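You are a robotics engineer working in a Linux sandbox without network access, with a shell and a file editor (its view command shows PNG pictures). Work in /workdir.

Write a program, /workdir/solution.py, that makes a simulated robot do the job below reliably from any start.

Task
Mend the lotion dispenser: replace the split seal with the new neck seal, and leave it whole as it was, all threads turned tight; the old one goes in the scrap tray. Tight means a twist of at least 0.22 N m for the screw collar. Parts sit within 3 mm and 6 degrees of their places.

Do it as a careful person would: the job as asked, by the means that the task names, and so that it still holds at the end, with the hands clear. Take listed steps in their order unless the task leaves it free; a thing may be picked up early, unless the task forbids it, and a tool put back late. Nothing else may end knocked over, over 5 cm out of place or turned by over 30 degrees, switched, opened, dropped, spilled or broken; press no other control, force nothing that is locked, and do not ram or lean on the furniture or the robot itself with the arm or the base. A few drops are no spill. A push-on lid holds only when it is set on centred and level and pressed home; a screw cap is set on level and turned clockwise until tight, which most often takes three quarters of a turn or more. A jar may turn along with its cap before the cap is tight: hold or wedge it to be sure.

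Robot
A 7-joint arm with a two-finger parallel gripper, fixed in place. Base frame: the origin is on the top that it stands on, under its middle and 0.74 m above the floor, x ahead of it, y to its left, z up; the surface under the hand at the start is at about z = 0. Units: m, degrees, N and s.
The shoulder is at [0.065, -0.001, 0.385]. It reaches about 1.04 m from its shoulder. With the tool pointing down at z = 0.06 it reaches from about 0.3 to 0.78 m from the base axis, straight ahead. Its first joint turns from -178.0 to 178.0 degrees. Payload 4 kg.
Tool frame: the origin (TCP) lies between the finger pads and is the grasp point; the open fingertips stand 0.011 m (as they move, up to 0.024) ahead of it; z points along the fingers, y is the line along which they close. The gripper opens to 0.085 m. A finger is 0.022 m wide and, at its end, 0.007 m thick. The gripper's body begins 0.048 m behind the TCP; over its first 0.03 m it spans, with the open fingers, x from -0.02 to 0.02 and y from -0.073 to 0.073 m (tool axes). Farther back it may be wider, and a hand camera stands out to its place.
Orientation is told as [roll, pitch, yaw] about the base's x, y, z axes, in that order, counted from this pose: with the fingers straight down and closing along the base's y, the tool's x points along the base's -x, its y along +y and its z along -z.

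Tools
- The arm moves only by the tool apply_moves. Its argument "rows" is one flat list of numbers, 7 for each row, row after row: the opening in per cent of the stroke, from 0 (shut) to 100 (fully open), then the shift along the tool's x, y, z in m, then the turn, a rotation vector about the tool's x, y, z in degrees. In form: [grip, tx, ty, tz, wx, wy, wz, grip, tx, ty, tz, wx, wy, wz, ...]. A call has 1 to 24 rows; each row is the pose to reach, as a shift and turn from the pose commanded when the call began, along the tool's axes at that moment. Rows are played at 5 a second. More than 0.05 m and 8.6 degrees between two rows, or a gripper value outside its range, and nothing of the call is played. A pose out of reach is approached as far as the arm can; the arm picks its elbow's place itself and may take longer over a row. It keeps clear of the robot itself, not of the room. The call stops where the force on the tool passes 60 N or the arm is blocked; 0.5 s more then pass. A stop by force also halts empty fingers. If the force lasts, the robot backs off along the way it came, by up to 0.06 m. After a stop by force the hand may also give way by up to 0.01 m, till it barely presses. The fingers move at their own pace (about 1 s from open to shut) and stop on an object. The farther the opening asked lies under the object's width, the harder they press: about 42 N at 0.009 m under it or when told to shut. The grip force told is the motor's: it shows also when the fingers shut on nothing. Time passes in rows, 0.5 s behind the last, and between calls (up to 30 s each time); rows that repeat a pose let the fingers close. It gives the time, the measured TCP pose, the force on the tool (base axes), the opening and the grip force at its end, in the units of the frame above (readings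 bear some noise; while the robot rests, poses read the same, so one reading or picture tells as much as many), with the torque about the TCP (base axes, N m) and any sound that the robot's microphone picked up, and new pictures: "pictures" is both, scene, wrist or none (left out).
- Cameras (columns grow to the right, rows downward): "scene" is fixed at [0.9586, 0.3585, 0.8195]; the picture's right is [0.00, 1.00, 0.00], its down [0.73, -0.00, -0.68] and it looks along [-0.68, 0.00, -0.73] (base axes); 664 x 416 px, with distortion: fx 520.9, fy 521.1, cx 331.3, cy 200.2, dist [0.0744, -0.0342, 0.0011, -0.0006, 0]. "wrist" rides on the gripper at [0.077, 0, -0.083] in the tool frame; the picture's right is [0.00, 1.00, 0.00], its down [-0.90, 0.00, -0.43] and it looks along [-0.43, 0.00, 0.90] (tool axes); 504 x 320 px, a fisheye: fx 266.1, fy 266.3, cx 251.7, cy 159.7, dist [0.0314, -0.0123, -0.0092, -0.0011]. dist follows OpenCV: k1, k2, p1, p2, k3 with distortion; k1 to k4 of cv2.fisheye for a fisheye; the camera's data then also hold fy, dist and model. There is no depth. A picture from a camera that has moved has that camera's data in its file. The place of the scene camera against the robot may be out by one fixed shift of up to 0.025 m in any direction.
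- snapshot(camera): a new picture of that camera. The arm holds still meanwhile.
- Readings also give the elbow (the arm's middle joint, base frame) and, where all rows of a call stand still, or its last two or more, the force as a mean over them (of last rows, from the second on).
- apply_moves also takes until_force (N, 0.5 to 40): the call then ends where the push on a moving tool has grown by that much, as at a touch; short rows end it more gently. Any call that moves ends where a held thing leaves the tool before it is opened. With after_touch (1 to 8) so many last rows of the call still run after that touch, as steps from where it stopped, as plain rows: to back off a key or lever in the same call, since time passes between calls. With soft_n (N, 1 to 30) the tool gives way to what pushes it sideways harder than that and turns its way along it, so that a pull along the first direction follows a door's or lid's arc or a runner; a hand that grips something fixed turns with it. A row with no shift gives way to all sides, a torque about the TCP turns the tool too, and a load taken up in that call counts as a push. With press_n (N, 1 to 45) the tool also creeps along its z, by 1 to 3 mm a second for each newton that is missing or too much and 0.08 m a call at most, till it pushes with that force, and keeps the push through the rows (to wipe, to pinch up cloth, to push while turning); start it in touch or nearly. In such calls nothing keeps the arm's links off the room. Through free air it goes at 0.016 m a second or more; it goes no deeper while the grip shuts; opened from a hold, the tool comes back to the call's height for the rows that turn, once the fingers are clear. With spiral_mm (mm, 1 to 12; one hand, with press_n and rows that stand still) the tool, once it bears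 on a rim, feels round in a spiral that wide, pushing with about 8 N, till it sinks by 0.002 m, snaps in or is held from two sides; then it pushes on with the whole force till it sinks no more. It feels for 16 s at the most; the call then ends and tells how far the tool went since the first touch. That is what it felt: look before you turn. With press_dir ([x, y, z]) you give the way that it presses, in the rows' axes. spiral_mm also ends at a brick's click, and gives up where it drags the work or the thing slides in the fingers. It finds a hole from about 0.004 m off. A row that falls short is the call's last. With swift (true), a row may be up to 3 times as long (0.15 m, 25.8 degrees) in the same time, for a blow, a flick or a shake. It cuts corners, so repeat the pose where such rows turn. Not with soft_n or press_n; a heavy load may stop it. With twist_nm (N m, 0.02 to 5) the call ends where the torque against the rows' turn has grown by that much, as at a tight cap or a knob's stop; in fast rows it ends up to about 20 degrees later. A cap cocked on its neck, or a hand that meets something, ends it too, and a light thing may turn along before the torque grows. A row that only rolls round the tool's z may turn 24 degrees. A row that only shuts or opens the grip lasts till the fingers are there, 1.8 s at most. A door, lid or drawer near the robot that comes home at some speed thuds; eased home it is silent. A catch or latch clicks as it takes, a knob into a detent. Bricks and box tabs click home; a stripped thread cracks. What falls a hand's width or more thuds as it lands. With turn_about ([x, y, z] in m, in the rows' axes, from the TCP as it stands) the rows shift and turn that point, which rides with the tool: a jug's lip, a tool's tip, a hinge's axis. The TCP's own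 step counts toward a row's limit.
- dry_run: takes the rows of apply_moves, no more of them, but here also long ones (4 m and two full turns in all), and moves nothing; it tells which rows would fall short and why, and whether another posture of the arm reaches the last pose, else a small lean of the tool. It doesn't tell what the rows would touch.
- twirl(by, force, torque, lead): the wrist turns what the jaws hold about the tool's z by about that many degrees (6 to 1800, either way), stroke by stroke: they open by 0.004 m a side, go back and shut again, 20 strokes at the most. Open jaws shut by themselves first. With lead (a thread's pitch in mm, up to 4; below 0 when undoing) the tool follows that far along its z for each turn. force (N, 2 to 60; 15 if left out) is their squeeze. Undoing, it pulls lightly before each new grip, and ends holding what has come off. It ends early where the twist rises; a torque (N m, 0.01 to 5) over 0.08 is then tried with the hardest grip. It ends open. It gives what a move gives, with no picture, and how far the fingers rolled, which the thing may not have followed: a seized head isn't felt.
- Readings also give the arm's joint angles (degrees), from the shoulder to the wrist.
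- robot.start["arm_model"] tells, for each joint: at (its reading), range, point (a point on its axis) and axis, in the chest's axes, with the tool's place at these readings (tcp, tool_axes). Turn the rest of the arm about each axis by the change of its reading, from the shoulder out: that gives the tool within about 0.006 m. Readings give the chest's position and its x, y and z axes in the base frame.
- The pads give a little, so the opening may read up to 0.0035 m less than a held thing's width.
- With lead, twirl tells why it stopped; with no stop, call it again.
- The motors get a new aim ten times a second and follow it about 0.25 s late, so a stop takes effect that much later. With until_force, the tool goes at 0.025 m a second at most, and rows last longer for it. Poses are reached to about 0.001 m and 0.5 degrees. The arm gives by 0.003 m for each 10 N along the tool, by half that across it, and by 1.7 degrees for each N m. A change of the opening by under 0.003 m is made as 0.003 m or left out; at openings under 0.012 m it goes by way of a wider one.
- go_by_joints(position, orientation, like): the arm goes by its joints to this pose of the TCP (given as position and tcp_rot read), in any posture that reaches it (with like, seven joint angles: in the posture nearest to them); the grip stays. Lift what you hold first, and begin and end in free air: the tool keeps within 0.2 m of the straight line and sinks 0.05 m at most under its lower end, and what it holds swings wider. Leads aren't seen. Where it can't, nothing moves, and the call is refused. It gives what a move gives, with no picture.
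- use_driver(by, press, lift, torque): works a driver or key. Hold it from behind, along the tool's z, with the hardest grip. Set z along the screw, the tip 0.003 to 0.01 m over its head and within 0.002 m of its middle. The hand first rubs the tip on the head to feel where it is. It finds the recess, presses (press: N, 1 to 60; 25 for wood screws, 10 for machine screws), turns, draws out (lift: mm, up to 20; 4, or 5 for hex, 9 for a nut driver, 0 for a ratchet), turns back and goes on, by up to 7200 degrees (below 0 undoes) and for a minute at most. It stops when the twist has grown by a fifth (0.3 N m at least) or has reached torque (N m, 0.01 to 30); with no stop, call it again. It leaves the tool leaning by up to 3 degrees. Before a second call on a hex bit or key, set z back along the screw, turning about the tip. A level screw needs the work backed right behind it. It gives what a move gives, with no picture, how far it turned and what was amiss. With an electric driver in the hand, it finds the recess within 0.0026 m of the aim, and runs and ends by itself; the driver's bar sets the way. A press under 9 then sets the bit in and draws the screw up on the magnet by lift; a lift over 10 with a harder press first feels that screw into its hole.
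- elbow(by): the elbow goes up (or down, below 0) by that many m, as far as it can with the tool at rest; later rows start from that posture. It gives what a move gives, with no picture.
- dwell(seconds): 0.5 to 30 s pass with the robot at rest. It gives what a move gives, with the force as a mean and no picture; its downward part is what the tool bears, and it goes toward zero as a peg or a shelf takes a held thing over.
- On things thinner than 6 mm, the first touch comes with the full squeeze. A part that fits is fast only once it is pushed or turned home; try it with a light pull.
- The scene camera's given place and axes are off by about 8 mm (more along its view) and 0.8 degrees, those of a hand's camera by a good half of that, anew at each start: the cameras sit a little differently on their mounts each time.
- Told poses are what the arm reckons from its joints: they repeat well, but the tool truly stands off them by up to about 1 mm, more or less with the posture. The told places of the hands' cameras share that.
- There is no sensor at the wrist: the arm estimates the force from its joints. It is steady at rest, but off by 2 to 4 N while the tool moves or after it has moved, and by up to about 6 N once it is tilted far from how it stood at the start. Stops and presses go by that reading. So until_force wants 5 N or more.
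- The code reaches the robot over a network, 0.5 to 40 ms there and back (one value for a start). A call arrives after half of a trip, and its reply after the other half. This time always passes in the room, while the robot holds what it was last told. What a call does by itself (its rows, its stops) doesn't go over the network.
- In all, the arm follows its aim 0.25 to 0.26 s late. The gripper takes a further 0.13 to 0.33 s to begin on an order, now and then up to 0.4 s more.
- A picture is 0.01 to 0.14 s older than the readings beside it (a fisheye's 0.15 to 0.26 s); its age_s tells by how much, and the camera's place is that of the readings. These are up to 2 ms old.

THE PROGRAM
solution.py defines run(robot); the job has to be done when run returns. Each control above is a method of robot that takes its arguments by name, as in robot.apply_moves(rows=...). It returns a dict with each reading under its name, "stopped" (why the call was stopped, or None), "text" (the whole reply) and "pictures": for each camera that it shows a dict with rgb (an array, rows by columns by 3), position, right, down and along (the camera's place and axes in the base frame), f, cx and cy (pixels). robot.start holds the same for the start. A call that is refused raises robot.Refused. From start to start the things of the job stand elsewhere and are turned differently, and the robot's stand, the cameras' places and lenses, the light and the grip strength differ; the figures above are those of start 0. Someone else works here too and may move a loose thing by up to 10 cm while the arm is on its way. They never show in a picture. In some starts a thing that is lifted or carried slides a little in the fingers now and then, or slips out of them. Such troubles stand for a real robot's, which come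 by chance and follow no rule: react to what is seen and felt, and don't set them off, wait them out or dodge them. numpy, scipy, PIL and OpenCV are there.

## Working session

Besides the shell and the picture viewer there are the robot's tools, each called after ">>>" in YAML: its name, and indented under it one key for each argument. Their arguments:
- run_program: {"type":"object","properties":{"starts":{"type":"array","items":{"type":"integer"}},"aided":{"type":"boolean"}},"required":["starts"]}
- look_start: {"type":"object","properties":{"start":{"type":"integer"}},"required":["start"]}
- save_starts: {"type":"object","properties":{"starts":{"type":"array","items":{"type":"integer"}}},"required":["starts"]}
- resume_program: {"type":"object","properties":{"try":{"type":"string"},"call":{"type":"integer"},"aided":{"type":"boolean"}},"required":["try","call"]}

Start 0 reads:
t: 0.0
position: [0.0911, 0.489, 0.3307]
tcp_rot: [0.1, 0.0, 0.0]
contact_force: [0.0, 0.0, 0.0]
torque: [0.0, 0.0, 0.0]
width: 0.0852
grip_force: 0.0
joint angles: [82.1, 28.3, -6.4, 83.5, 3.3, 68.3, 91.0]
elbow: [0.093, 0.1959, 0.756]
chest position: [0.0002, -0.0, 0.3847]
chest axes: [[1.0, 0.0002, -0.0003], [-0.0002, 1.0, 0.0001], [0.0003, -0.0001, 1.0]]
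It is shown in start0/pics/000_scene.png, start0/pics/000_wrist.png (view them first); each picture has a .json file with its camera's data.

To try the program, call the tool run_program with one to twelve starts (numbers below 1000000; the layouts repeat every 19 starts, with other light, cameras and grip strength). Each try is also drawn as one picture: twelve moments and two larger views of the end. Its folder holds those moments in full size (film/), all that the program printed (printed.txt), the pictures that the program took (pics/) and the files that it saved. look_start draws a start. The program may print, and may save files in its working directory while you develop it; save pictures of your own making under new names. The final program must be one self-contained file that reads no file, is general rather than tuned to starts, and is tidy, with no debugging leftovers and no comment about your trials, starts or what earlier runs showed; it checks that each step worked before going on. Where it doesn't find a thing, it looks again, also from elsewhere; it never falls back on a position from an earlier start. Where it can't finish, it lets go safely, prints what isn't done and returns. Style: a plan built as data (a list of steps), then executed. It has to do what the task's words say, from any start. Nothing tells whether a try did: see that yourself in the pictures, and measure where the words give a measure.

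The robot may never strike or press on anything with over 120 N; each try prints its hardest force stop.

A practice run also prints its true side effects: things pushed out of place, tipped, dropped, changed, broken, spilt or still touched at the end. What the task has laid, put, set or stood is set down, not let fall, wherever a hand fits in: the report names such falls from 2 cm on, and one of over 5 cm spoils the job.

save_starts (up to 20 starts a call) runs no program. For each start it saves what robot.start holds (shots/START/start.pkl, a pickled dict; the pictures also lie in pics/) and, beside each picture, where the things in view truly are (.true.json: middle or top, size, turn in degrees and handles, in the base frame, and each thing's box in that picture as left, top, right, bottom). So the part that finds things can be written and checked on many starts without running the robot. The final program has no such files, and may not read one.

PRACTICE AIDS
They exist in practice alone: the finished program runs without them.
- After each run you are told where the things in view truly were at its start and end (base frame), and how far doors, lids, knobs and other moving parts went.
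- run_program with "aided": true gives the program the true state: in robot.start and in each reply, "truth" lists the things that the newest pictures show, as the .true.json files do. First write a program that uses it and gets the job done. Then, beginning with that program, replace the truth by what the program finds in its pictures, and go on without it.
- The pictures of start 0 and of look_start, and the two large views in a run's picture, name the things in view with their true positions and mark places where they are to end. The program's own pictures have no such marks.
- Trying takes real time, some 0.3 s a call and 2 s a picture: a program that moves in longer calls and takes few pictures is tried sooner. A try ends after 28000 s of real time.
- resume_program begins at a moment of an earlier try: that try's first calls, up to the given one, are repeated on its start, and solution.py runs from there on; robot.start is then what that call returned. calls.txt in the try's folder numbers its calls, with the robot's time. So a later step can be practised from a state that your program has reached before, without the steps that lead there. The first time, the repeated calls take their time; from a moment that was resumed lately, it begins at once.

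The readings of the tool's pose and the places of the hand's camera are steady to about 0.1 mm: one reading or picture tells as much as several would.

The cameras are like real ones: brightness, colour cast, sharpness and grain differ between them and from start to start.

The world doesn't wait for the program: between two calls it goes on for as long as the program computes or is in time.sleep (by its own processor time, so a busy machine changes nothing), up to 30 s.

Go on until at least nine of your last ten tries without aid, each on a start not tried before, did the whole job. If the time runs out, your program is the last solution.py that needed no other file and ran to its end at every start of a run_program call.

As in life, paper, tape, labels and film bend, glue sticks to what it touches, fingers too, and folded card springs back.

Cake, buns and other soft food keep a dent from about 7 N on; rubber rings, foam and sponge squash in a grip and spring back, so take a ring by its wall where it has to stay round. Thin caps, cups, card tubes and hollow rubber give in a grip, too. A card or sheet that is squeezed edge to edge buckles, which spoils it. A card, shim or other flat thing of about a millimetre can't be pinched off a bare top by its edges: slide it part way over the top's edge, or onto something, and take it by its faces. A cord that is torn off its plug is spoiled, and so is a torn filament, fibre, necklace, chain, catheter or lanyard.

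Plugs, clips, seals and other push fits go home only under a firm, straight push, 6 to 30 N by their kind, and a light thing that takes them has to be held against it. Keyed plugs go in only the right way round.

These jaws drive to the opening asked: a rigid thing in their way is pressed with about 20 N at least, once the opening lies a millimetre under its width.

```bash
cd /workdir; ls -laR . | head -50; cat start0/pics/*.json; nproc; free -g; python3 -c "import cv2, numpy, scipy; print(cv2.__version__, numpy.__version__, scipy.__version__)"
```

```text
.:
total 16
drwxr-xr-x  4 agent agent 4096 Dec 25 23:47 .
drwxr-xr-x 22 root  root  4096 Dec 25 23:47 ..
drwxr-xr-x  2 agent agent 4096 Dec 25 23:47 pics
drwxr-xr-x  3 agent agent 4096 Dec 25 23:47 start0

./pics:
total 8
drwxr-xr-x 2 agent agent 4096 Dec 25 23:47 .
drwxr-xr-x 4 agent agent 4096 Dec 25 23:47 ..

./start0:
total 12
drwxr-xr-x 3 agent agent 4096 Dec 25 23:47 .
drwxr-xr-x 4 agent agent 4096 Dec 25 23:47 ..
drwxr-xr-x 2 agent agent 4096 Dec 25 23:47 pics

./start0/pics:
total 632
drwxr-xr-x 2 agent agent   4096 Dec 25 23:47 .
drwxr-xr-x 3 agent agent   4096 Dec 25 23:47 ..
-rw-r--r-- 1 agent agent    272 Jan  1  1970 000_scene.json
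-rw-r--r-- 1 agent agent 408395 Jan  1  1970 000_scene.png
-rw-r--r-- 1 agent agent    273 Jan  1  1970 000_wrist.json
-rw-r--r-- 1 agent agent 217528 Jan  1  1970 000_wrist.png
{"position": [0.9586, 0.3585, 0.8195], "right": [0.002, 1.0, 0.0], "down": [0.7295, -0.0014, -0.6839], "along": [-0.6839, 0.0013, -0.7295], "f": 520.9, "cx": 331.3, "cy": 200.2, "fy": 521.1, "dist": [0.0744, -0.0342, 0.0011, -0.0006, 0], "model": "radial", "age_s": 0.108}{"position": [0.0141, 0.489, 0.4135], "right": [-0.0004, 1.0, 0.0022], "down": [0.9026, -0.0007, 0.4305], "along": [0.4305, 0.0022, -0.9026], "f": 266.1, "cx": 251.7, "cy": 159.7, "fy": 266.3, "dist": [0.0314, -0.0123, -0.0092, -0.0011], "model": "fisheye", "age_s": 0.182}2
               total        used        free      shared  buff/cache   available
Mem:               3           0           3           0           0           3
Swap:              0           0           0
4.12.0 2.3.5 1.16.1
```

View /workdir/start0/pics/000_scene.png

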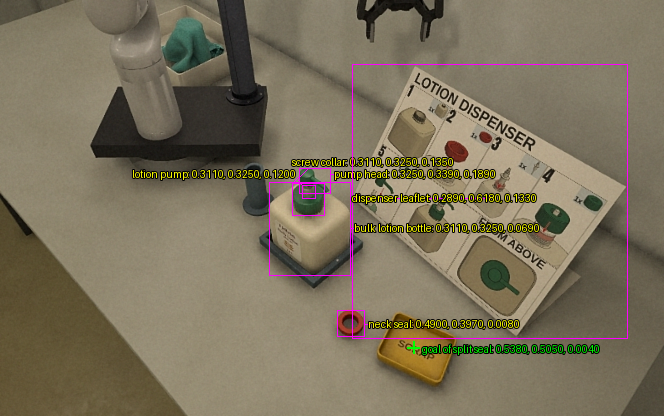

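View /workdir/start0/pics/000_wrist.png

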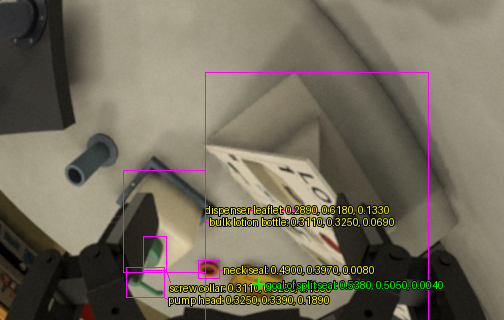

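>>> save_starts:
  starts: [0,1,2,3,4,5,6,7,8,9,10,11,12,13,14,15,16,17,18]

```text
shots/0: start.pkl, pics/000_scene.true.json, pics/000_wrist.true.json
shots/1: start.pkl, pics/000_scene.true.json, pics/000_wrist.true.json
shots/2: start.pkl, pics/000_scene.true.json, pics/000_wrist.true.json
shots/3: start.pkl, pics/000_scene.true.json, pics/000_wrist.true.json
shots/4: start.pkl, pics/000_scene.true.json, pics/000_wrist.true.json
shots/5: start.pkl, pics/000_scene.true.json, pics/000_wrist.true.json
shots/6: start.pkl, pics/000_scene.true.json, pics/000_wrist.true.json
shots/7: start.pkl, pics/000_scene.true.json, pics/000_wrist.true.json
shots/8: start.pkl, pics/000_scene.true.json, pics/000_wrist.true.json
shots/9: start.pkl, pics/000_scene.true.json, pics/000_wrist.true.json
shots/10: start.pkl, pics/000_scene.true.json, pics/000_wrist.true.json
shots/11: start.pkl, pics/000_scene.true.json, pics/000_wrist.true.json
shots/12: start.pkl, pics/000_scene.true.json, pics/000_wrist.true.json
shots/13: start.pkl, pics/000_scene.true.json, pics/000_wrist.true.json
shots/14: start.pkl, pics/000_scene.true.json, pics/000_wrist.true.json
shots/15: start.pkl, pics/000_scene.true.json, pics/000_wrist.true.json
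shots/16: start.pkl, pics/000_scene.true.json, pics/000_wrist.true.json
shots/17: start.pkl, pics/000_scene.true.json, pics/000_wrist.true.json
shots/18: start.pkl, pics/000_scene.true.json, pics/000_wrist.true.json
```

```bash
cd /workdir; ls shots/0 shots/0/pics; cat shots/0/pics/000_scene.true.json; echo; cat shots/0/pics/000_wrist.true.json; python3 -c "
import pickle
d=pickle.load(open('shots/0/start.pkl','rb'))
for k,v in d.items():
    if k=='pictures':
        for c,p in v.items():
            print(c,{a:(b.shape if a=='rgb' else b) for a,b in p.items()})
    else: print(k,v)
"
```

```text
shots/0:
pics
start.pkl

shots/0/pics:
000_scene.json
000_scene.png
000_scene.true.json
000_wrist.json
000_wrist.png
000_wrist.true.json
{"time_s": 0.0, "things": [{"name": "neck seal", "centre": [0.49, 0.397, 0.008], "size": [0.045, 0.045, 0.016], "yaw": -154.0, "tilt": 0, "foot_top_z": [0.0, 0.016], "box": [337, 310, 364, 336]}, {"name": "lotion pump", "centre": [0.311, 0.325, 0.12], "size": [0.043, 0.043, 0.141], "yaw": 45.0, "tilt": 0, "foot_top_z": [0.049, 0.19], "box": [302, 185, 315, 198]}, {"name": "screw collar", "centre": [0.311, 0.325, 0.135], "size": [0.056, 0.056, 0.028], "yaw": 45.0, "tilt": 0, "foot_top_z": [0.121, 0.15], "box": [292, 183, 324, 215]}, {"name": "pump head", "centre": [0.325, 0.339, 0.189], "size": [0.065, 0.026, 0.022], "yaw": 45.0, "tilt": 0, "foot_top_z": [0.178, 0.2], "box": [299, 168, 330, 193]}, {"name": "scrap", "top": [0.538, 0.505, 0.004], "size": [0.104, 0.084], "yaw": 62.0}, {"name": "dispenser leaflet", "centre": [0.289, 0.618, 0.133], "size": [0.42, 0.193, 0.265], "yaw": 39.0, "tilt": 0, "foot_top_z": [0.0, 0.265], "box": [352, 64, 627, 338]}, {"name": "bulk lotion bottle", "centre": [0.311, 0.325, 0.069], "size": [0.13, 0.11, 0.128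], "yaw": 45.0, "tilt": 0, "foot_top_z": [0.005, 0.133], "box": [269, 182, 350, 275]}]}
{"time_s": 0.0, "things": [{"name": "neck seal", "centre": [0.49, 0.397, 0.008], "size": [0.045, 0.045, 0.016], "yaw": -154.0, "tilt": 0, "foot_top_z": [0.0, 0.016], "box": [198, 260, 219, 278]}, {"name": "lotion pump", "centre": [0.311, 0.325, 0.12], "size": [0.043, 0.043, 0.141], "yaw": 45.0, "tilt": 0, "foot_top_z": [0.049, 0.19]}, {"name": "screw collar", "centre": [0.311, 0.325, 0.135], "size": [0.056, 0.056, 0.028], "yaw": 45.0, "tilt": 0, "foot_top_z": [0.121, 0.15], "box": [143, 236, 166, 270]}, {"name": "pump head", "centre": [0.325, 0.339, 0.189], "size": [0.065, 0.026, 0.022], "yaw": 45.0, "tilt": 0, "foot_top_z": [0.178, 0.2], "box": [126, 267, 164, 297]}, {"name": "scrap", "top": [0.538, 0.505, 0.004], "size": [0.104, 0.084], "yaw": 62.0}, {"name": "dispenser leaflet", "centre": [0.289, 0.618, 0.133], "size": [0.42, 0.193, 0.265], "yaw": 39.0, "tilt": 0, "foot_top_z": [0.0, 0.265], "box": [205, 72, 428, 344]}, {"name": "bulk lotion bottle", "centre": [0.311, 0.325, 0.069], "size": [0.13, 0.11, 0.128], "yaw": 45.0, "tilt": 0, "foot_top_z": [0.005, 0.133], "box": [123, 170, 205, 272]}]}stopped None
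text t: 0.0
position: [0.0911, 0.489, 0.3307]
tcp_rot: [0.1, 0.0, 0.0]
contact_force: [0.0, 0.0, 0.0]
torque: [0.0, 0.0, 0.0]
width: 0.0852
grip_force: 0.0
joint angles: [82.1, 28.3, -6.4, 83.5, 3.3, 68.3, 91.0]
elbow: [0.093, 0.1959, 0.756]
chest position: [0.0002, -0.0, 0.3847]
chest axes: [[1.0, 0.0002, -0.0003], [-0.0002, 1.0, 0.0001], [0.0003, -0.0001, 1.0]]
t 0.0
position [0.0911, 0.489, 0.3307]
tcp_rot [0.1, 0.0, 0.0]
contact_force [0.0, 0.0, 0.0]
torque [0.0, 0.0, 0.0]
width 0.0852
grip_force 0.0
joint angles [82.1, 28.3, -6.4, 83.5, 3.3, 68.3, 91.0]
elbow [0.093, 0.1959, 0.756]
chest position [0.0002, -0.0, 0.3847]
chest axes [[1.0, 0.0002, -0.0003], [-0.0002, 1.0, 0.0001], [0.0003, -0.0001, 1.0]]
scene {'position': array([0.9586, 0.3585, 0.8195]), 'right': array([0.002, 1.   , 0.   ]), 'down': array([ 0.7295, -0.0014, -0.6839]), 'along': array([-0.6839,  0.0013, -0.7295]), 'f': 520.9, 'cx': 331.3, 'cy': 200.2, 'fy': 521.1, 'dist': array([ 0.0744, -0.0342,  0.0011, -0.0006,  0.    ]), 'model': 'radial', 'age_s': 0.108, 'rgb': (416, 664, 3)}
wrist {'position': array([0.0141, 0.489 , 0.4135]), 'right': array([-4.0e-04,  1.0e+00,  2.2e-03]), 'down': array([ 9.026e-01, -7.000e-04,  4.305e-01]), 'along': array([ 0.4305,  0.0022, -0.9026]), 'f': 266.1, 'cx': 251.7, 'cy': 159.7, 'fy': 266.3, 'dist': array([ 0.0314, -0.0123, -0.0092, -0.0011]), 'model': 'fisheye', 'age_s': 0.182, 'rgb': (320, 504, 3)}
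arm_model {'at': [82.09, 28.29, -6.44, 83.53, 3.3, 68.31, 91.04], 'range': [[-175.0, 175.0], [-126.0, 126.0], [-175.0, 175.0], [2.0, 145.0], [-175.0, 175.0], [-117.0, 117.0], [-175.0, 175.0]], 'point': [[0.0599, 0.0, -0.1283], [0.0652, -0.0007, 0.0001], [0.0852, 0.0972, 0.1853], [0.0925, 0.1962, 0.3709], [0.0896, 0.3902, 0.2944], [0.0912, 0.4886, 0.2553], [0.0911, 0.4888, 0.0878]], 'axis': [[-0.0003, 0.0001, 1.0], [-0.9905, 0.1376, -0.0004], [-0.0649, -0.4695, -0.8805], [-0.9978, 0.0389, 0.0528], [-0.0168, -0.9294, 0.3688], [-0.9998, 0.0178, -0.0007], [-0.0007, -0.0009, 1.0]], 'slides': [False, False, False, False, False, False, False], 'tcp': [0.0912, 0.4889, -0.0542], 'tool_axes': [[-1.0, -0.0004, -0.0007], [-0.0004, 1.0, 0.0009], [0.0007, 0.0009, -1.0]]}
```

```bash
cd /workdir; mkdir -p v; python3 -c "
import pickle, cv2, numpy as np, json
ims=[];ws=[]
for s in range(19):
    d=pickle.load(open(f'shots/{s}/start.pkl','rb'))
    im=d['pictures']['scene']['rgb'][:,:,::-1].copy()
    cv2.putText(im,str(s),(5,25),0,1,(255,255,255),2)
    ims.append(im)
    w=d['pictures']['wrist']['rgb'][:,:,::-1].copy()
    cv2.putText(w,str(s),(5,25),0,1,(255,255,255),2)
    ws.append(w)
    print(s,d['position'],d['tcp_rot'],d['joint angles'],im.shape,w.shape,d['pictures']['scene']['position'],d['pictures']['scene']['along'], d['chest position'])
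    for t in json.load(open(f'shots/{s}/pics/000_scene.true.json'))['things']:
        print('    ',t['name'],t.get('centre',t.get('top')),t['size'],t['yaw'],t.get('foot_top_z'))
for k in range(0,19,6):
    sub=ims[k:k+6]
    while len(sub)<6: sub.append(np.zeros_like(ims[0]))
    cv2.imwrite(f'v/m{k}.png',np.vstack([np.hstack(sub[i:i+2]) for i in (0,2,4)]))
cv2.imwrite('v/s0.png',cv2.resize(ims[0][50:416,220:664],None,fx=3.5,fy=3.5,interpolation=cv2.INTER_CUBIC))
"
```

```text
0 [0.0911, 0.489, 0.3307] [0.1, 0.0, 0.0] [82.1, 28.3, -6.4, 83.5, 3.3, 68.3, 91.0] (416, 664, 3) (320, 504, 3) [0.9586 0.3585 0.8195] [-0.6839  0.0013 -0.7295] [0.0002, -0.0, 0.3847]
     neck seal [0.49, 0.397, 0.008] [0.045, 0.045, 0.016] -154.0 [0.0, 0.016]
     lotion pump [0.311, 0.325, 0.12] [0.043, 0.043, 0.141] 45.0 [0.049, 0.19]
     screw collar [0.311, 0.325, 0.135] [0.056, 0.056, 0.028] 45.0 [0.121, 0.15]
     pump head [0.325, 0.339, 0.189] [0.065, 0.026, 0.022] 45.0 [0.178, 0.2]
     scrap [0.538, 0.505, 0.004] [0.104, 0.084] 62.0 None
     dispenser leaflet [0.289, 0.618, 0.133] [0.42, 0.193, 0.265] 39.0 [0.0, 0.265]
     bulk lotion bottle [0.311, 0.325, 0.069] [0.13, 0.11, 0.128] 45.0 [0.005, 0.133]
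1 [0.326, 0.3353, 0.4134] [0.0, 0.0, 0.0] [48.0, 16.8, -4.7, 85.2, 1.4, 78.1, 127.3] (416, 664, 3) (320, 504, 3) [ 1.8736 -0.3034  1.1563] [-0.7798  0.2711 -0.5643] [0.0002, 0.0001, 0.3849]
     neck seal [0.588, 0.044, 0.008] [0.045, 0.045, 0.016] 134.0 [0.0, 0.016]
     lotion pump [0.5, 0.16, 0.12] [0.043, 0.043, 0.141] 0.0 [0.049, 0.19]
     screw collar [0.5, 0.16, 0.135] [0.056, 0.056, 0.028] 0.0 [0.121, 0.15]
     pump head [0.52, 0.16, 0.189] [0.065, 0.026, 0.022] 0.0 [0.178, 0.2]
     scrap [0.749, 0.117, 0.004] [0.104, 0.084] 9.0 None
     bulk lotion bottle [0.5, 0.16, 0.069] [0.13, 0.11, 0.128] 0.0 [0.005, 0.133]
2 [0.4592, 0.026, 0.4577] [0.0, -0.1, 0.0] [-44.8, 35.5, -88.9, 81.8, 35.8, 95.9, 140.5] (416, 664, 3) (320, 504, 3) [1.1444 0.5409 0.7293] [-0.7929 -0.1724 -0.5845] [0.0001, 0.0002, 0.3847]
     neck seal [0.523, 0.449, 0.008] [0.045, 0.045, 0.016] 7.0 [0.0, 0.016]
     lotion pump [0.382, 0.396, 0.12] [0.043, 0.043, 0.141] 45.0 [0.049, 0.19]
     screw collar [0.382, 0.396, 0.135] [0.056, 0.056, 0.028] 45.0 [0.121, 0.15]
     pump head [0.396, 0.41, 0.189] [0.065, 0.026, 0.022] 45.0 [0.178, 0.2]
     scrap [0.534, 0.631, 0.004] [0.104, 0.084] 34.0 None
3 [0.2415, 0.3695, 0.4409] [0.0, -0.1, 0.1] [61.8, 13.8, -2.6, 84.2, 0.7, 82.0, 115.7] (416, 664, 3) (320, 504, 3) [0.9991 0.6279 0.8746] [-0.6557 -0.2082 -0.7258] [0.0001, -0.0002, 0.3846]
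     neck seal [0.5, 0.387, 0.008] [0.045, 0.045, 0.016] -167.0 [0.0, 0.016]
     lotion pump [0.311, 0.396, 0.12] [0.043, 0.043, 0.141] 45.0 [0.049, 0.19]
     screw collar [0.311, 0.396, 0.135] [0.056, 0.056, 0.028] 45.0 [0.121, 0.15]
     pump head [0.325, 0.41, 0.189] [0.065, 0.026, 0.022] 45.0 [0.178, 0.2]
     scrap [0.407, 0.55, 0.004] [0.104, 0.084] 60.0 None
     bulk lotion bottle [0.311, 0.396, 0.069] [0.13, 0.11, 0.128] 45.0 [0.005, 0.133]
4 [0.5034, 0.0062, 0.3758] [0.0, 0.0, -0.1] [-42.1, 49.2, -90.4, 86.1, 49.3, 92.9, 134.8] (416, 664, 3) (320, 504, 3) [ 1.2984 -0.1552  0.722 ] [-0.8147  0.1975 -0.5452] [0.0002, -0.0001, 0.3849]
     neck seal [0.511, -0.112, 0.008] [0.045, 0.045, 0.016] 65.0 [0.0, 0.016]
     lotion pump [0.45, 0.11, 0.12] [0.043, 0.043, 0.141] 0.0 [0.049, 0.19]
     screw collar [0.45, 0.11, 0.135] [0.056, 0.056, 0.028] 0.0 [0.121, 0.15]
     pump head [0.47, 0.11, 0.189] [0.065, 0.026, 0.022] 0.0 [0.178, 0.2]
     scrap [0.715, 0.196, 0.004] [0.104, 0.084] 30.0 None
     bulk lotion bottle [0.45, 0.11, 0.069] [0.13, 0.11, 0.128] 0.0 [0.005, 0.133]
5 [0.3017, 0.339, 0.4319] [0.0, 0.0, 0.0] [53.7, 14.6, -0.8, 84.7, 0.2, 80.7, 125.5] (416, 664, 3) (320, 504, 3) [0.9014 0.688  0.8638] [-0.6544 -0.1563 -0.7398] [-0.0002, 0.0, 0.3849]
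     neck seal [0.329, 0.662, 0.008] [0.045, 0.045, 0.016] 50.0 [0.0, 0.016]
     lotion pump [0.24, 0.467, 0.12] [0.043, 0.043, 0.141] 45.0 [0.049, 0.19]
     screw collar [0.24, 0.467, 0.135] [0.056, 0.056, 0.028] 45.0 [0.121, 0.15]
     pump head [0.254, 0.481, 0.189] [0.065, 0.026, 0.022] 45.0 [0.178, 0.2]
     scrap [0.494, 0.578, 0.004] [0.104, 0.084] 42.0 None
     bulk lotion bottle [0.24, 0.467, 0.069] [0.13, 0.11, 0.128] 45.0 [0.005, 0.133]
6 [0.5236, -0.1468, 0.3819] [0.0, -0.1, -0.1] [9.0, 29.0, 44.0, 79.4, -20.1, 79.4, -145.0] (416, 664, 3) (320, 504, 3) [ 1.1672 -0.4579  1.1669] [-0.4969  0.3822 -0.7791] [0.0, -0.0001, 0.3849]
     neck seal [0.577, -0.072, 0.008] [0.045, 0.045, 0.016] 110.0 [0.0, 0.016]
     lotion pump [0.45, 0.01, 0.12] [0.043, 0.043, 0.141] 0.0 [0.049, 0.19]
     screw collar [0.45, 0.01, 0.135] [0.056, 0.056, 0.028] 0.0 [0.121, 0.15]
     pump head [0.47, 0.01, 0.189] [0.065, 0.026, 0.022] 0.0 [0.178, 0.2]
     scrap [0.677, -0.061, 0.004] [0.104, 0.084] 98.0 None
     bulk lotion bottle [0.45, 0.01, 0.069] [0.13, 0.11, 0.128] 0.0 [0.005, 0.133]
     scrap tray [0.677, -0.061, 0.011] [0.11, 0.09, 0.022] 98.0 [0.0, 0.022]
7 [0.4495, 0.0994, 0.4571] [0.0, 0.0, -0.1] [-30.6, 24.9, -69.3, 81.7, 23.1, 89.0, 142.7] (416, 664, 3) (320, 504, 3) [ 1.2807 -0.4281  1.1008] [-0.6063  0.3705 -0.7037] [0.0, 0.0, 0.3849]
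     neck seal [0.577, -0.088, 0.008] [0.045, 0.045, 0.016] 32.0 [0.0, 0.016]
     lotion pump [0.45, 0.06, 0.12] [0.043, 0.043, 0.141] 0.0 [0.049, 0.19]
     screw collar [0.45, 0.06, 0.135] [0.056, 0.056, 0.028] 0.0 [0.121, 0.15]
     pump head [0.47, 0.06, 0.189] [0.065, 0.026, 0.022] 0.0 [0.178, 0.2]
     scrap [0.682, 0.072, 0.004] [0.104, 0.084] -44.0 None
     bulk lotion bottle [0.45, 0.06, 0.069] [0.13, 0.11, 0.128] 0.0 [0.005, 0.133]
8 [0.4398, 0.3191, 0.39] [0.0, 0.0, 0.0] [36.1, 26.8, -6.3, 74.6, 2.9, 78.7, 137.7] (416, 664, 3) (320, 504, 3) [ 0.1053 -0.4575  0.6513] [ 0.5755  0.6218 -0.5312] [-0.0001, 0.0002, 0.3849]
     neck seal [0.543, -0.022, 0.008] [0.045, 0.045, 0.016] -74.0 [0.0, 0.016]
     lotion pump [0.4, 0.11, 0.12] [0.043, 0.043, 0.141] 0.0 [0.049, 0.19]
     screw collar [0.4, 0.11, 0.135] [0.056, 0.056, 0.028] 0.0 [0.121, 0.15]
     pump head [0.42, 0.11, 0.189] [0.065, 0.026, 0.022] 0.0 [0.178, 0.2]
     scrap [0.669, 0.127, 0.004] [0.104, 0.084] -176.0 None
     bulk lotion bottle [0.4, 0.11, 0.069] [0.13, 0.11, 0.128] 0.0 [0.005, 0.133]
     dispenser leaflet [0.718, 0.364, 0.133] [0.42, 0.193, 0.265] 3.0 [0.0, 0.265]
9 [0.1148, 0.4452, 0.3663] [0.0, 0.0, 0.0] [79.9, 21.2, -4.2, 87.7, 1.6, 71.2, 95.7] (416, 664, 3) (320, 504, 3) [0.9253 0.7893 0.8121] [-0.7314 -0.1473 -0.6659] [-0.0, 0.0001, 0.3849]
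     neck seal [0.285, 0.628, 0.008] [0.045, 0.045, 0.016] -98.0 [0.0, 0.016]
     lotion pump [0.17, 0.537, 0.12] [0.043, 0.043, 0.141] 45.0 [0.049, 0.19]
     screw collar [0.17, 0.537, 0.135] [0.056, 0.056, 0.028] 45.0 [0.121, 0.15]
     pump head [0.184, 0.551, 0.189] [0.065, 0.026, 0.022] 45.0 [0.178, 0.2]
     scrap [0.428, 0.663, 0.004] [0.104, 0.084] 71.0 None
     bulk lotion bottle [0.17, 0.537, 0.069] [0.13, 0.11, 0.128] 45.0 [0.005, 0.133]
10 [0.4818, 0.2448, 0.366] [0.0, -0.1, 0.0] [18.7, 27.5, -18.1, 79.5, 8.6, 74.3, 142.8] (416, 664, 3) (320, 504, 3) [ 1.562  -0.3338  0.8177] [-0.8283  0.2694 -0.4913] [-0.0, -0.0002, 0.3851]
     neck seal [0.532, -0.077, 0.008] [0.045, 0.045, 0.016] -34.0 [0.0, 0.016]
     lotion pump [0.45, 0.11, 0.12] [0.043, 0.043, 0.141] 0.0 [0.049, 0.19]
     screw collar [0.45, 0.11, 0.135] [0.056, 0.056, 0.028] 0.0 [0.121, 0.15]
     pump head [0.47, 0.11, 0.189] [0.065, 0.026, 0.022] 0.0 [0.178, 0.2]
     scrap [0.729, 0.105, 0.004] [0.104, 0.084] 23.0 None
     bulk lotion bottle [0.45, 0.11, 0.069] [0.13, 0.11, 0.128] 0.0 [0.005, 0.133]
     dispenser leaflet [0.673, 0.323, 0.133] [0.42, 0.193, 0.265] -2.0 [0.0, 0.265]
11 [0.248, 0.283, 0.4275] [-0.1, 0.1, -0.3] [56.7, 4.5, 0.5, 97.8, -0.1, 77.7, 123.6] (416, 664, 3) (320, 504, 3) [ 1.3031 -0.2026  0.7182] [-0.7561  0.3882 -0.5269] [-0.0, 0.0002, 0.3849]
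     neck seal [0.623, 0.035, 0.008] [0.045, 0.045, 0.016] -124.0 [0.0, 0.016]
     lotion pump [0.5, 0.16, 0.12] [0.043, 0.043, 0.141] 0.0 [0.049, 0.19]
     screw collar [0.5, 0.16, 0.135] [0.056, 0.056, 0.028] 0.0 [0.121, 0.15]
     pump head [0.52, 0.16, 0.189] [0.065, 0.026, 0.022] 0.0 [0.178, 0.2]
     scrap [0.735, 0.157, 0.004] [0.104, 0.084] -136.0 None
12 [0.3763, 0.2288, 0.4598] [0.1, 0.0, 0.1] [12.7, 12.6, -29.5, 84.0, 6.2, 84.9, 138.0] (416, 664, 3) (320, 504, 3) [1.1512 0.7474 1.107 ] [-0.6706 -0.1757 -0.7207] [0.0001, 0.0001, 0.3849]
     neck seal [0.457, 0.565, 0.008] [0.045, 0.045, 0.016] -15.0 [0.0, 0.016]
     lotion pump [0.24, 0.537, 0.12] [0.043, 0.043, 0.141] 45.0 [0.049, 0.19]
     screw collar [0.24, 0.537, 0.135] [0.056, 0.056, 0.028] 45.0 [0.121, 0.15]
     pump head [0.254, 0.551, 0.189] [0.065, 0.026, 0.022] 45.0 [0.178, 0.2]
     scrap [0.367, 0.662, 0.004] [0.104, 0.084] 37.0 None
13 [0.4139, 0.2897, 0.3297] [-0.1, 0.0, 0.2] [29.9, 24.9, -13.6, 90.0, 6.3, 65.9, 135.4] (416, 664, 3) (320, 504, 3) [ 1.0963 -0.4309  0.815 ] [-0.5952  0.4724 -0.65  ] [0.0, -0.0001, 0.3848]
     neck seal [0.504, -0.105, 0.008] [0.045, 0.045, 0.016] 111.0 [0.0, 0.016]
     lotion pump [0.45, 0.01, 0.12] [0.043, 0.043, 0.141] 0.0 [0.049, 0.19]
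     screw collar [0.45, 0.01, 0.135] [0.056, 0.056, 0.028] 0.0 [0.121, 0.15]
     pump head [0.47, 0.01, 0.189] [0.065, 0.026, 0.022] 0.0 [0.178, 0.2]
     scrap [0.606, 0.025, 0.004] [0.104, 0.084] 77.0 None
     bulk lotion bottle [0.45, 0.01, 0.069] [0.13, 0.11, 0.128] 0.0 [0.005, 0.133]
     dispenser leaflet [0.749, 0.223, 0.133] [0.42, 0.193, 0.265] 1.0 [0.0, 0.265]
14 [0.5366, -0.0862, 0.366] [0.0, 0.0, 0.0] [19.6, 30.9, 49.7, 81.9, -23.6, 78.0, -149.1] (416, 664, 3) (320, 504, 3) [ 1.3152 -0.2367  0.6594] [-0.8094  0.3235 -0.4902] [0.0001, 0.0001, 0.3847]
     neck seal [0.574, -0.028, 0.008] [0.045, 0.045, 0.016] -119.0 [0.0, 0.016]
     lotion pump [0.45, 0.06, 0.12] [0.043, 0.043, 0.141] 0.0 [0.049, 0.19]
     screw collar [0.45, 0.06, 0.135] [0.056, 0.056, 0.028] 0.0 [0.121, 0.15]
     pump head [0.47, 0.06, 0.189] [0.065, 0.026, 0.022] 0.0 [0.178, 0.2]
     scrap [0.683, 0.094, 0.004] [0.104, 0.084] 163.0 None
     bulk lotion bottle [0.45, 0.06, 0.069] [0.13, 0.11, 0.128] 0.0 [0.005, 0.133]
     scrap tray [0.683, 0.094, 0.011] [0.11, 0.09, 0.022] 163.0 [0.0, 0.022]
15 [0.497, -0.2196, 0.3523] [0.0, 0.1, 0.0] [-6.8, 28.7, 32.1, 82.1, -15.4, 73.6, -140.0] (416, 664, 3) (320, 504, 3) [ 1.0181 -0.3795  0.8741] [-0.519   0.4239 -0.7423] [0.0, 0.0001, 0.3848]
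     neck seal [0.625, -0.01, 0.008] [0.045, 0.045, 0.016] -2.0 [0.0, 0.016]
     lotion pump [0.45, 0.01, 0.12] [0.043, 0.043, 0.141] 0.0 [0.049, 0.19]
     screw collar [0.45, 0.01, 0.135] [0.056, 0.056, 0.028] 0.0 [0.121, 0.15]
     pump head [0.47, 0.01, 0.189] [0.065, 0.026, 0.022] 0.0 [0.178, 0.2]
     scrap [0.652, -0.134, 0.004] [0.104, 0.084] 18.0 None
     bulk lotion bottle [0.45, 0.01, 0.069] [0.13, 0.11, 0.128] 0.0 [0.005, 0.133]
     scrap tray [0.652, -0.134, 0.011] [0.11, 0.09, 0.022] 18.0 [0.0, 0.022]
16 [0.4261, 0.1005, 0.4332] [0.0, -0.1, 0.0] [-35.7, 24.2, -74.6, 89.4, 23.4, 84.2, 140.1] (416, 664, 3) (320, 504, 3) [ 0.2237 -0.3748  0.8928] [ 0.4306  0.4243 -0.7966] [-0.0, -0.0003, 0.3847]
     neck seal [0.548, 0.047, 0.008] [0.045, 0.045, 0.016] -24.0 [0.0, 0.016]
     lotion pump [0.4, 0.11, 0.12] [0.043, 0.043, 0.141] 0.0 [0.049, 0.19]
     screw collar [0.4, 0.11, 0.135] [0.056, 0.056, 0.028] 0.0 [0.121, 0.15]
     pump head [0.42, 0.11, 0.189] [0.065, 0.026, 0.022] 0.0 [0.178, 0.2]
     scrap [0.591, -0.073, 0.004] [0.104, 0.084] 64.0 None
     bulk lotion bottle [0.4, 0.11, 0.069] [0.13, 0.11, 0.128] 0.0 [0.005, 0.133]
17 [0.053, 0.4614, 0.4135] [0.2, 0.1, -4.7] [81.8, 21.8, -13.3, 78.6, 4.9, 79.9, 80.2] (416, 664, 3) (320, 504, 3) [1.0744 0.5546 0.7603] [-0.7923 -0.0954 -0.6026] [0.0, 0.0002, 0.3848]
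     neck seal [0.36, 0.509, 0.008] [0.045, 0.045, 0.016] -130.0 [0.0, 0.016]
     lotion pump [0.311, 0.396, 0.12] [0.043, 0.043, 0.141] 45.0 [0.049, 0.19]
     screw collar [0.311, 0.396, 0.135] [0.056, 0.056, 0.028] 45.0 [0.121, 0.15]
     pump head [0.325, 0.41, 0.189] [0.065, 0.026, 0.022] 45.0 [0.178, 0.2]
     scrap [0.498, 0.552, 0.004] [0.104, 0.084] -41.0 None
     bulk lotion bottle [0.311, 0.396, 0.069] [0.13, 0.11, 0.128] 45.0 [0.005, 0.133]
18 [0.3305, 0.3192, 0.4601] [0.0, 0.0, 0.0] [54.2, 14.3, 6.3, 79.9, -1.6, 85.8, 132.0] (416, 664, 3) (320, 504, 3) [ 1.2333 -0.2634  0.7832] [-0.6208  0.53   -0.5777] [0.0001, 0.0001, 0.3849]
     neck seal [0.689, 0.256, 0.008] [0.045, 0.045, 0.016] 52.0 [0.0, 0.016]
     lotion pump [0.55, 0.21, 0.12] [0.043, 0.043, 0.141] 0.0 [0.049, 0.19]
     screw collar [0.55, 0.21, 0.135] [0.056, 0.056, 0.028] 0.0 [0.121, 0.15]
     pump head [0.57, 0.21, 0.189] [0.065, 0.026, 0.022] 0.0 [0.178, 0.2]
     scrap [0.759, 0.129, 0.004] [0.104, 0.084] 56.0 None
```

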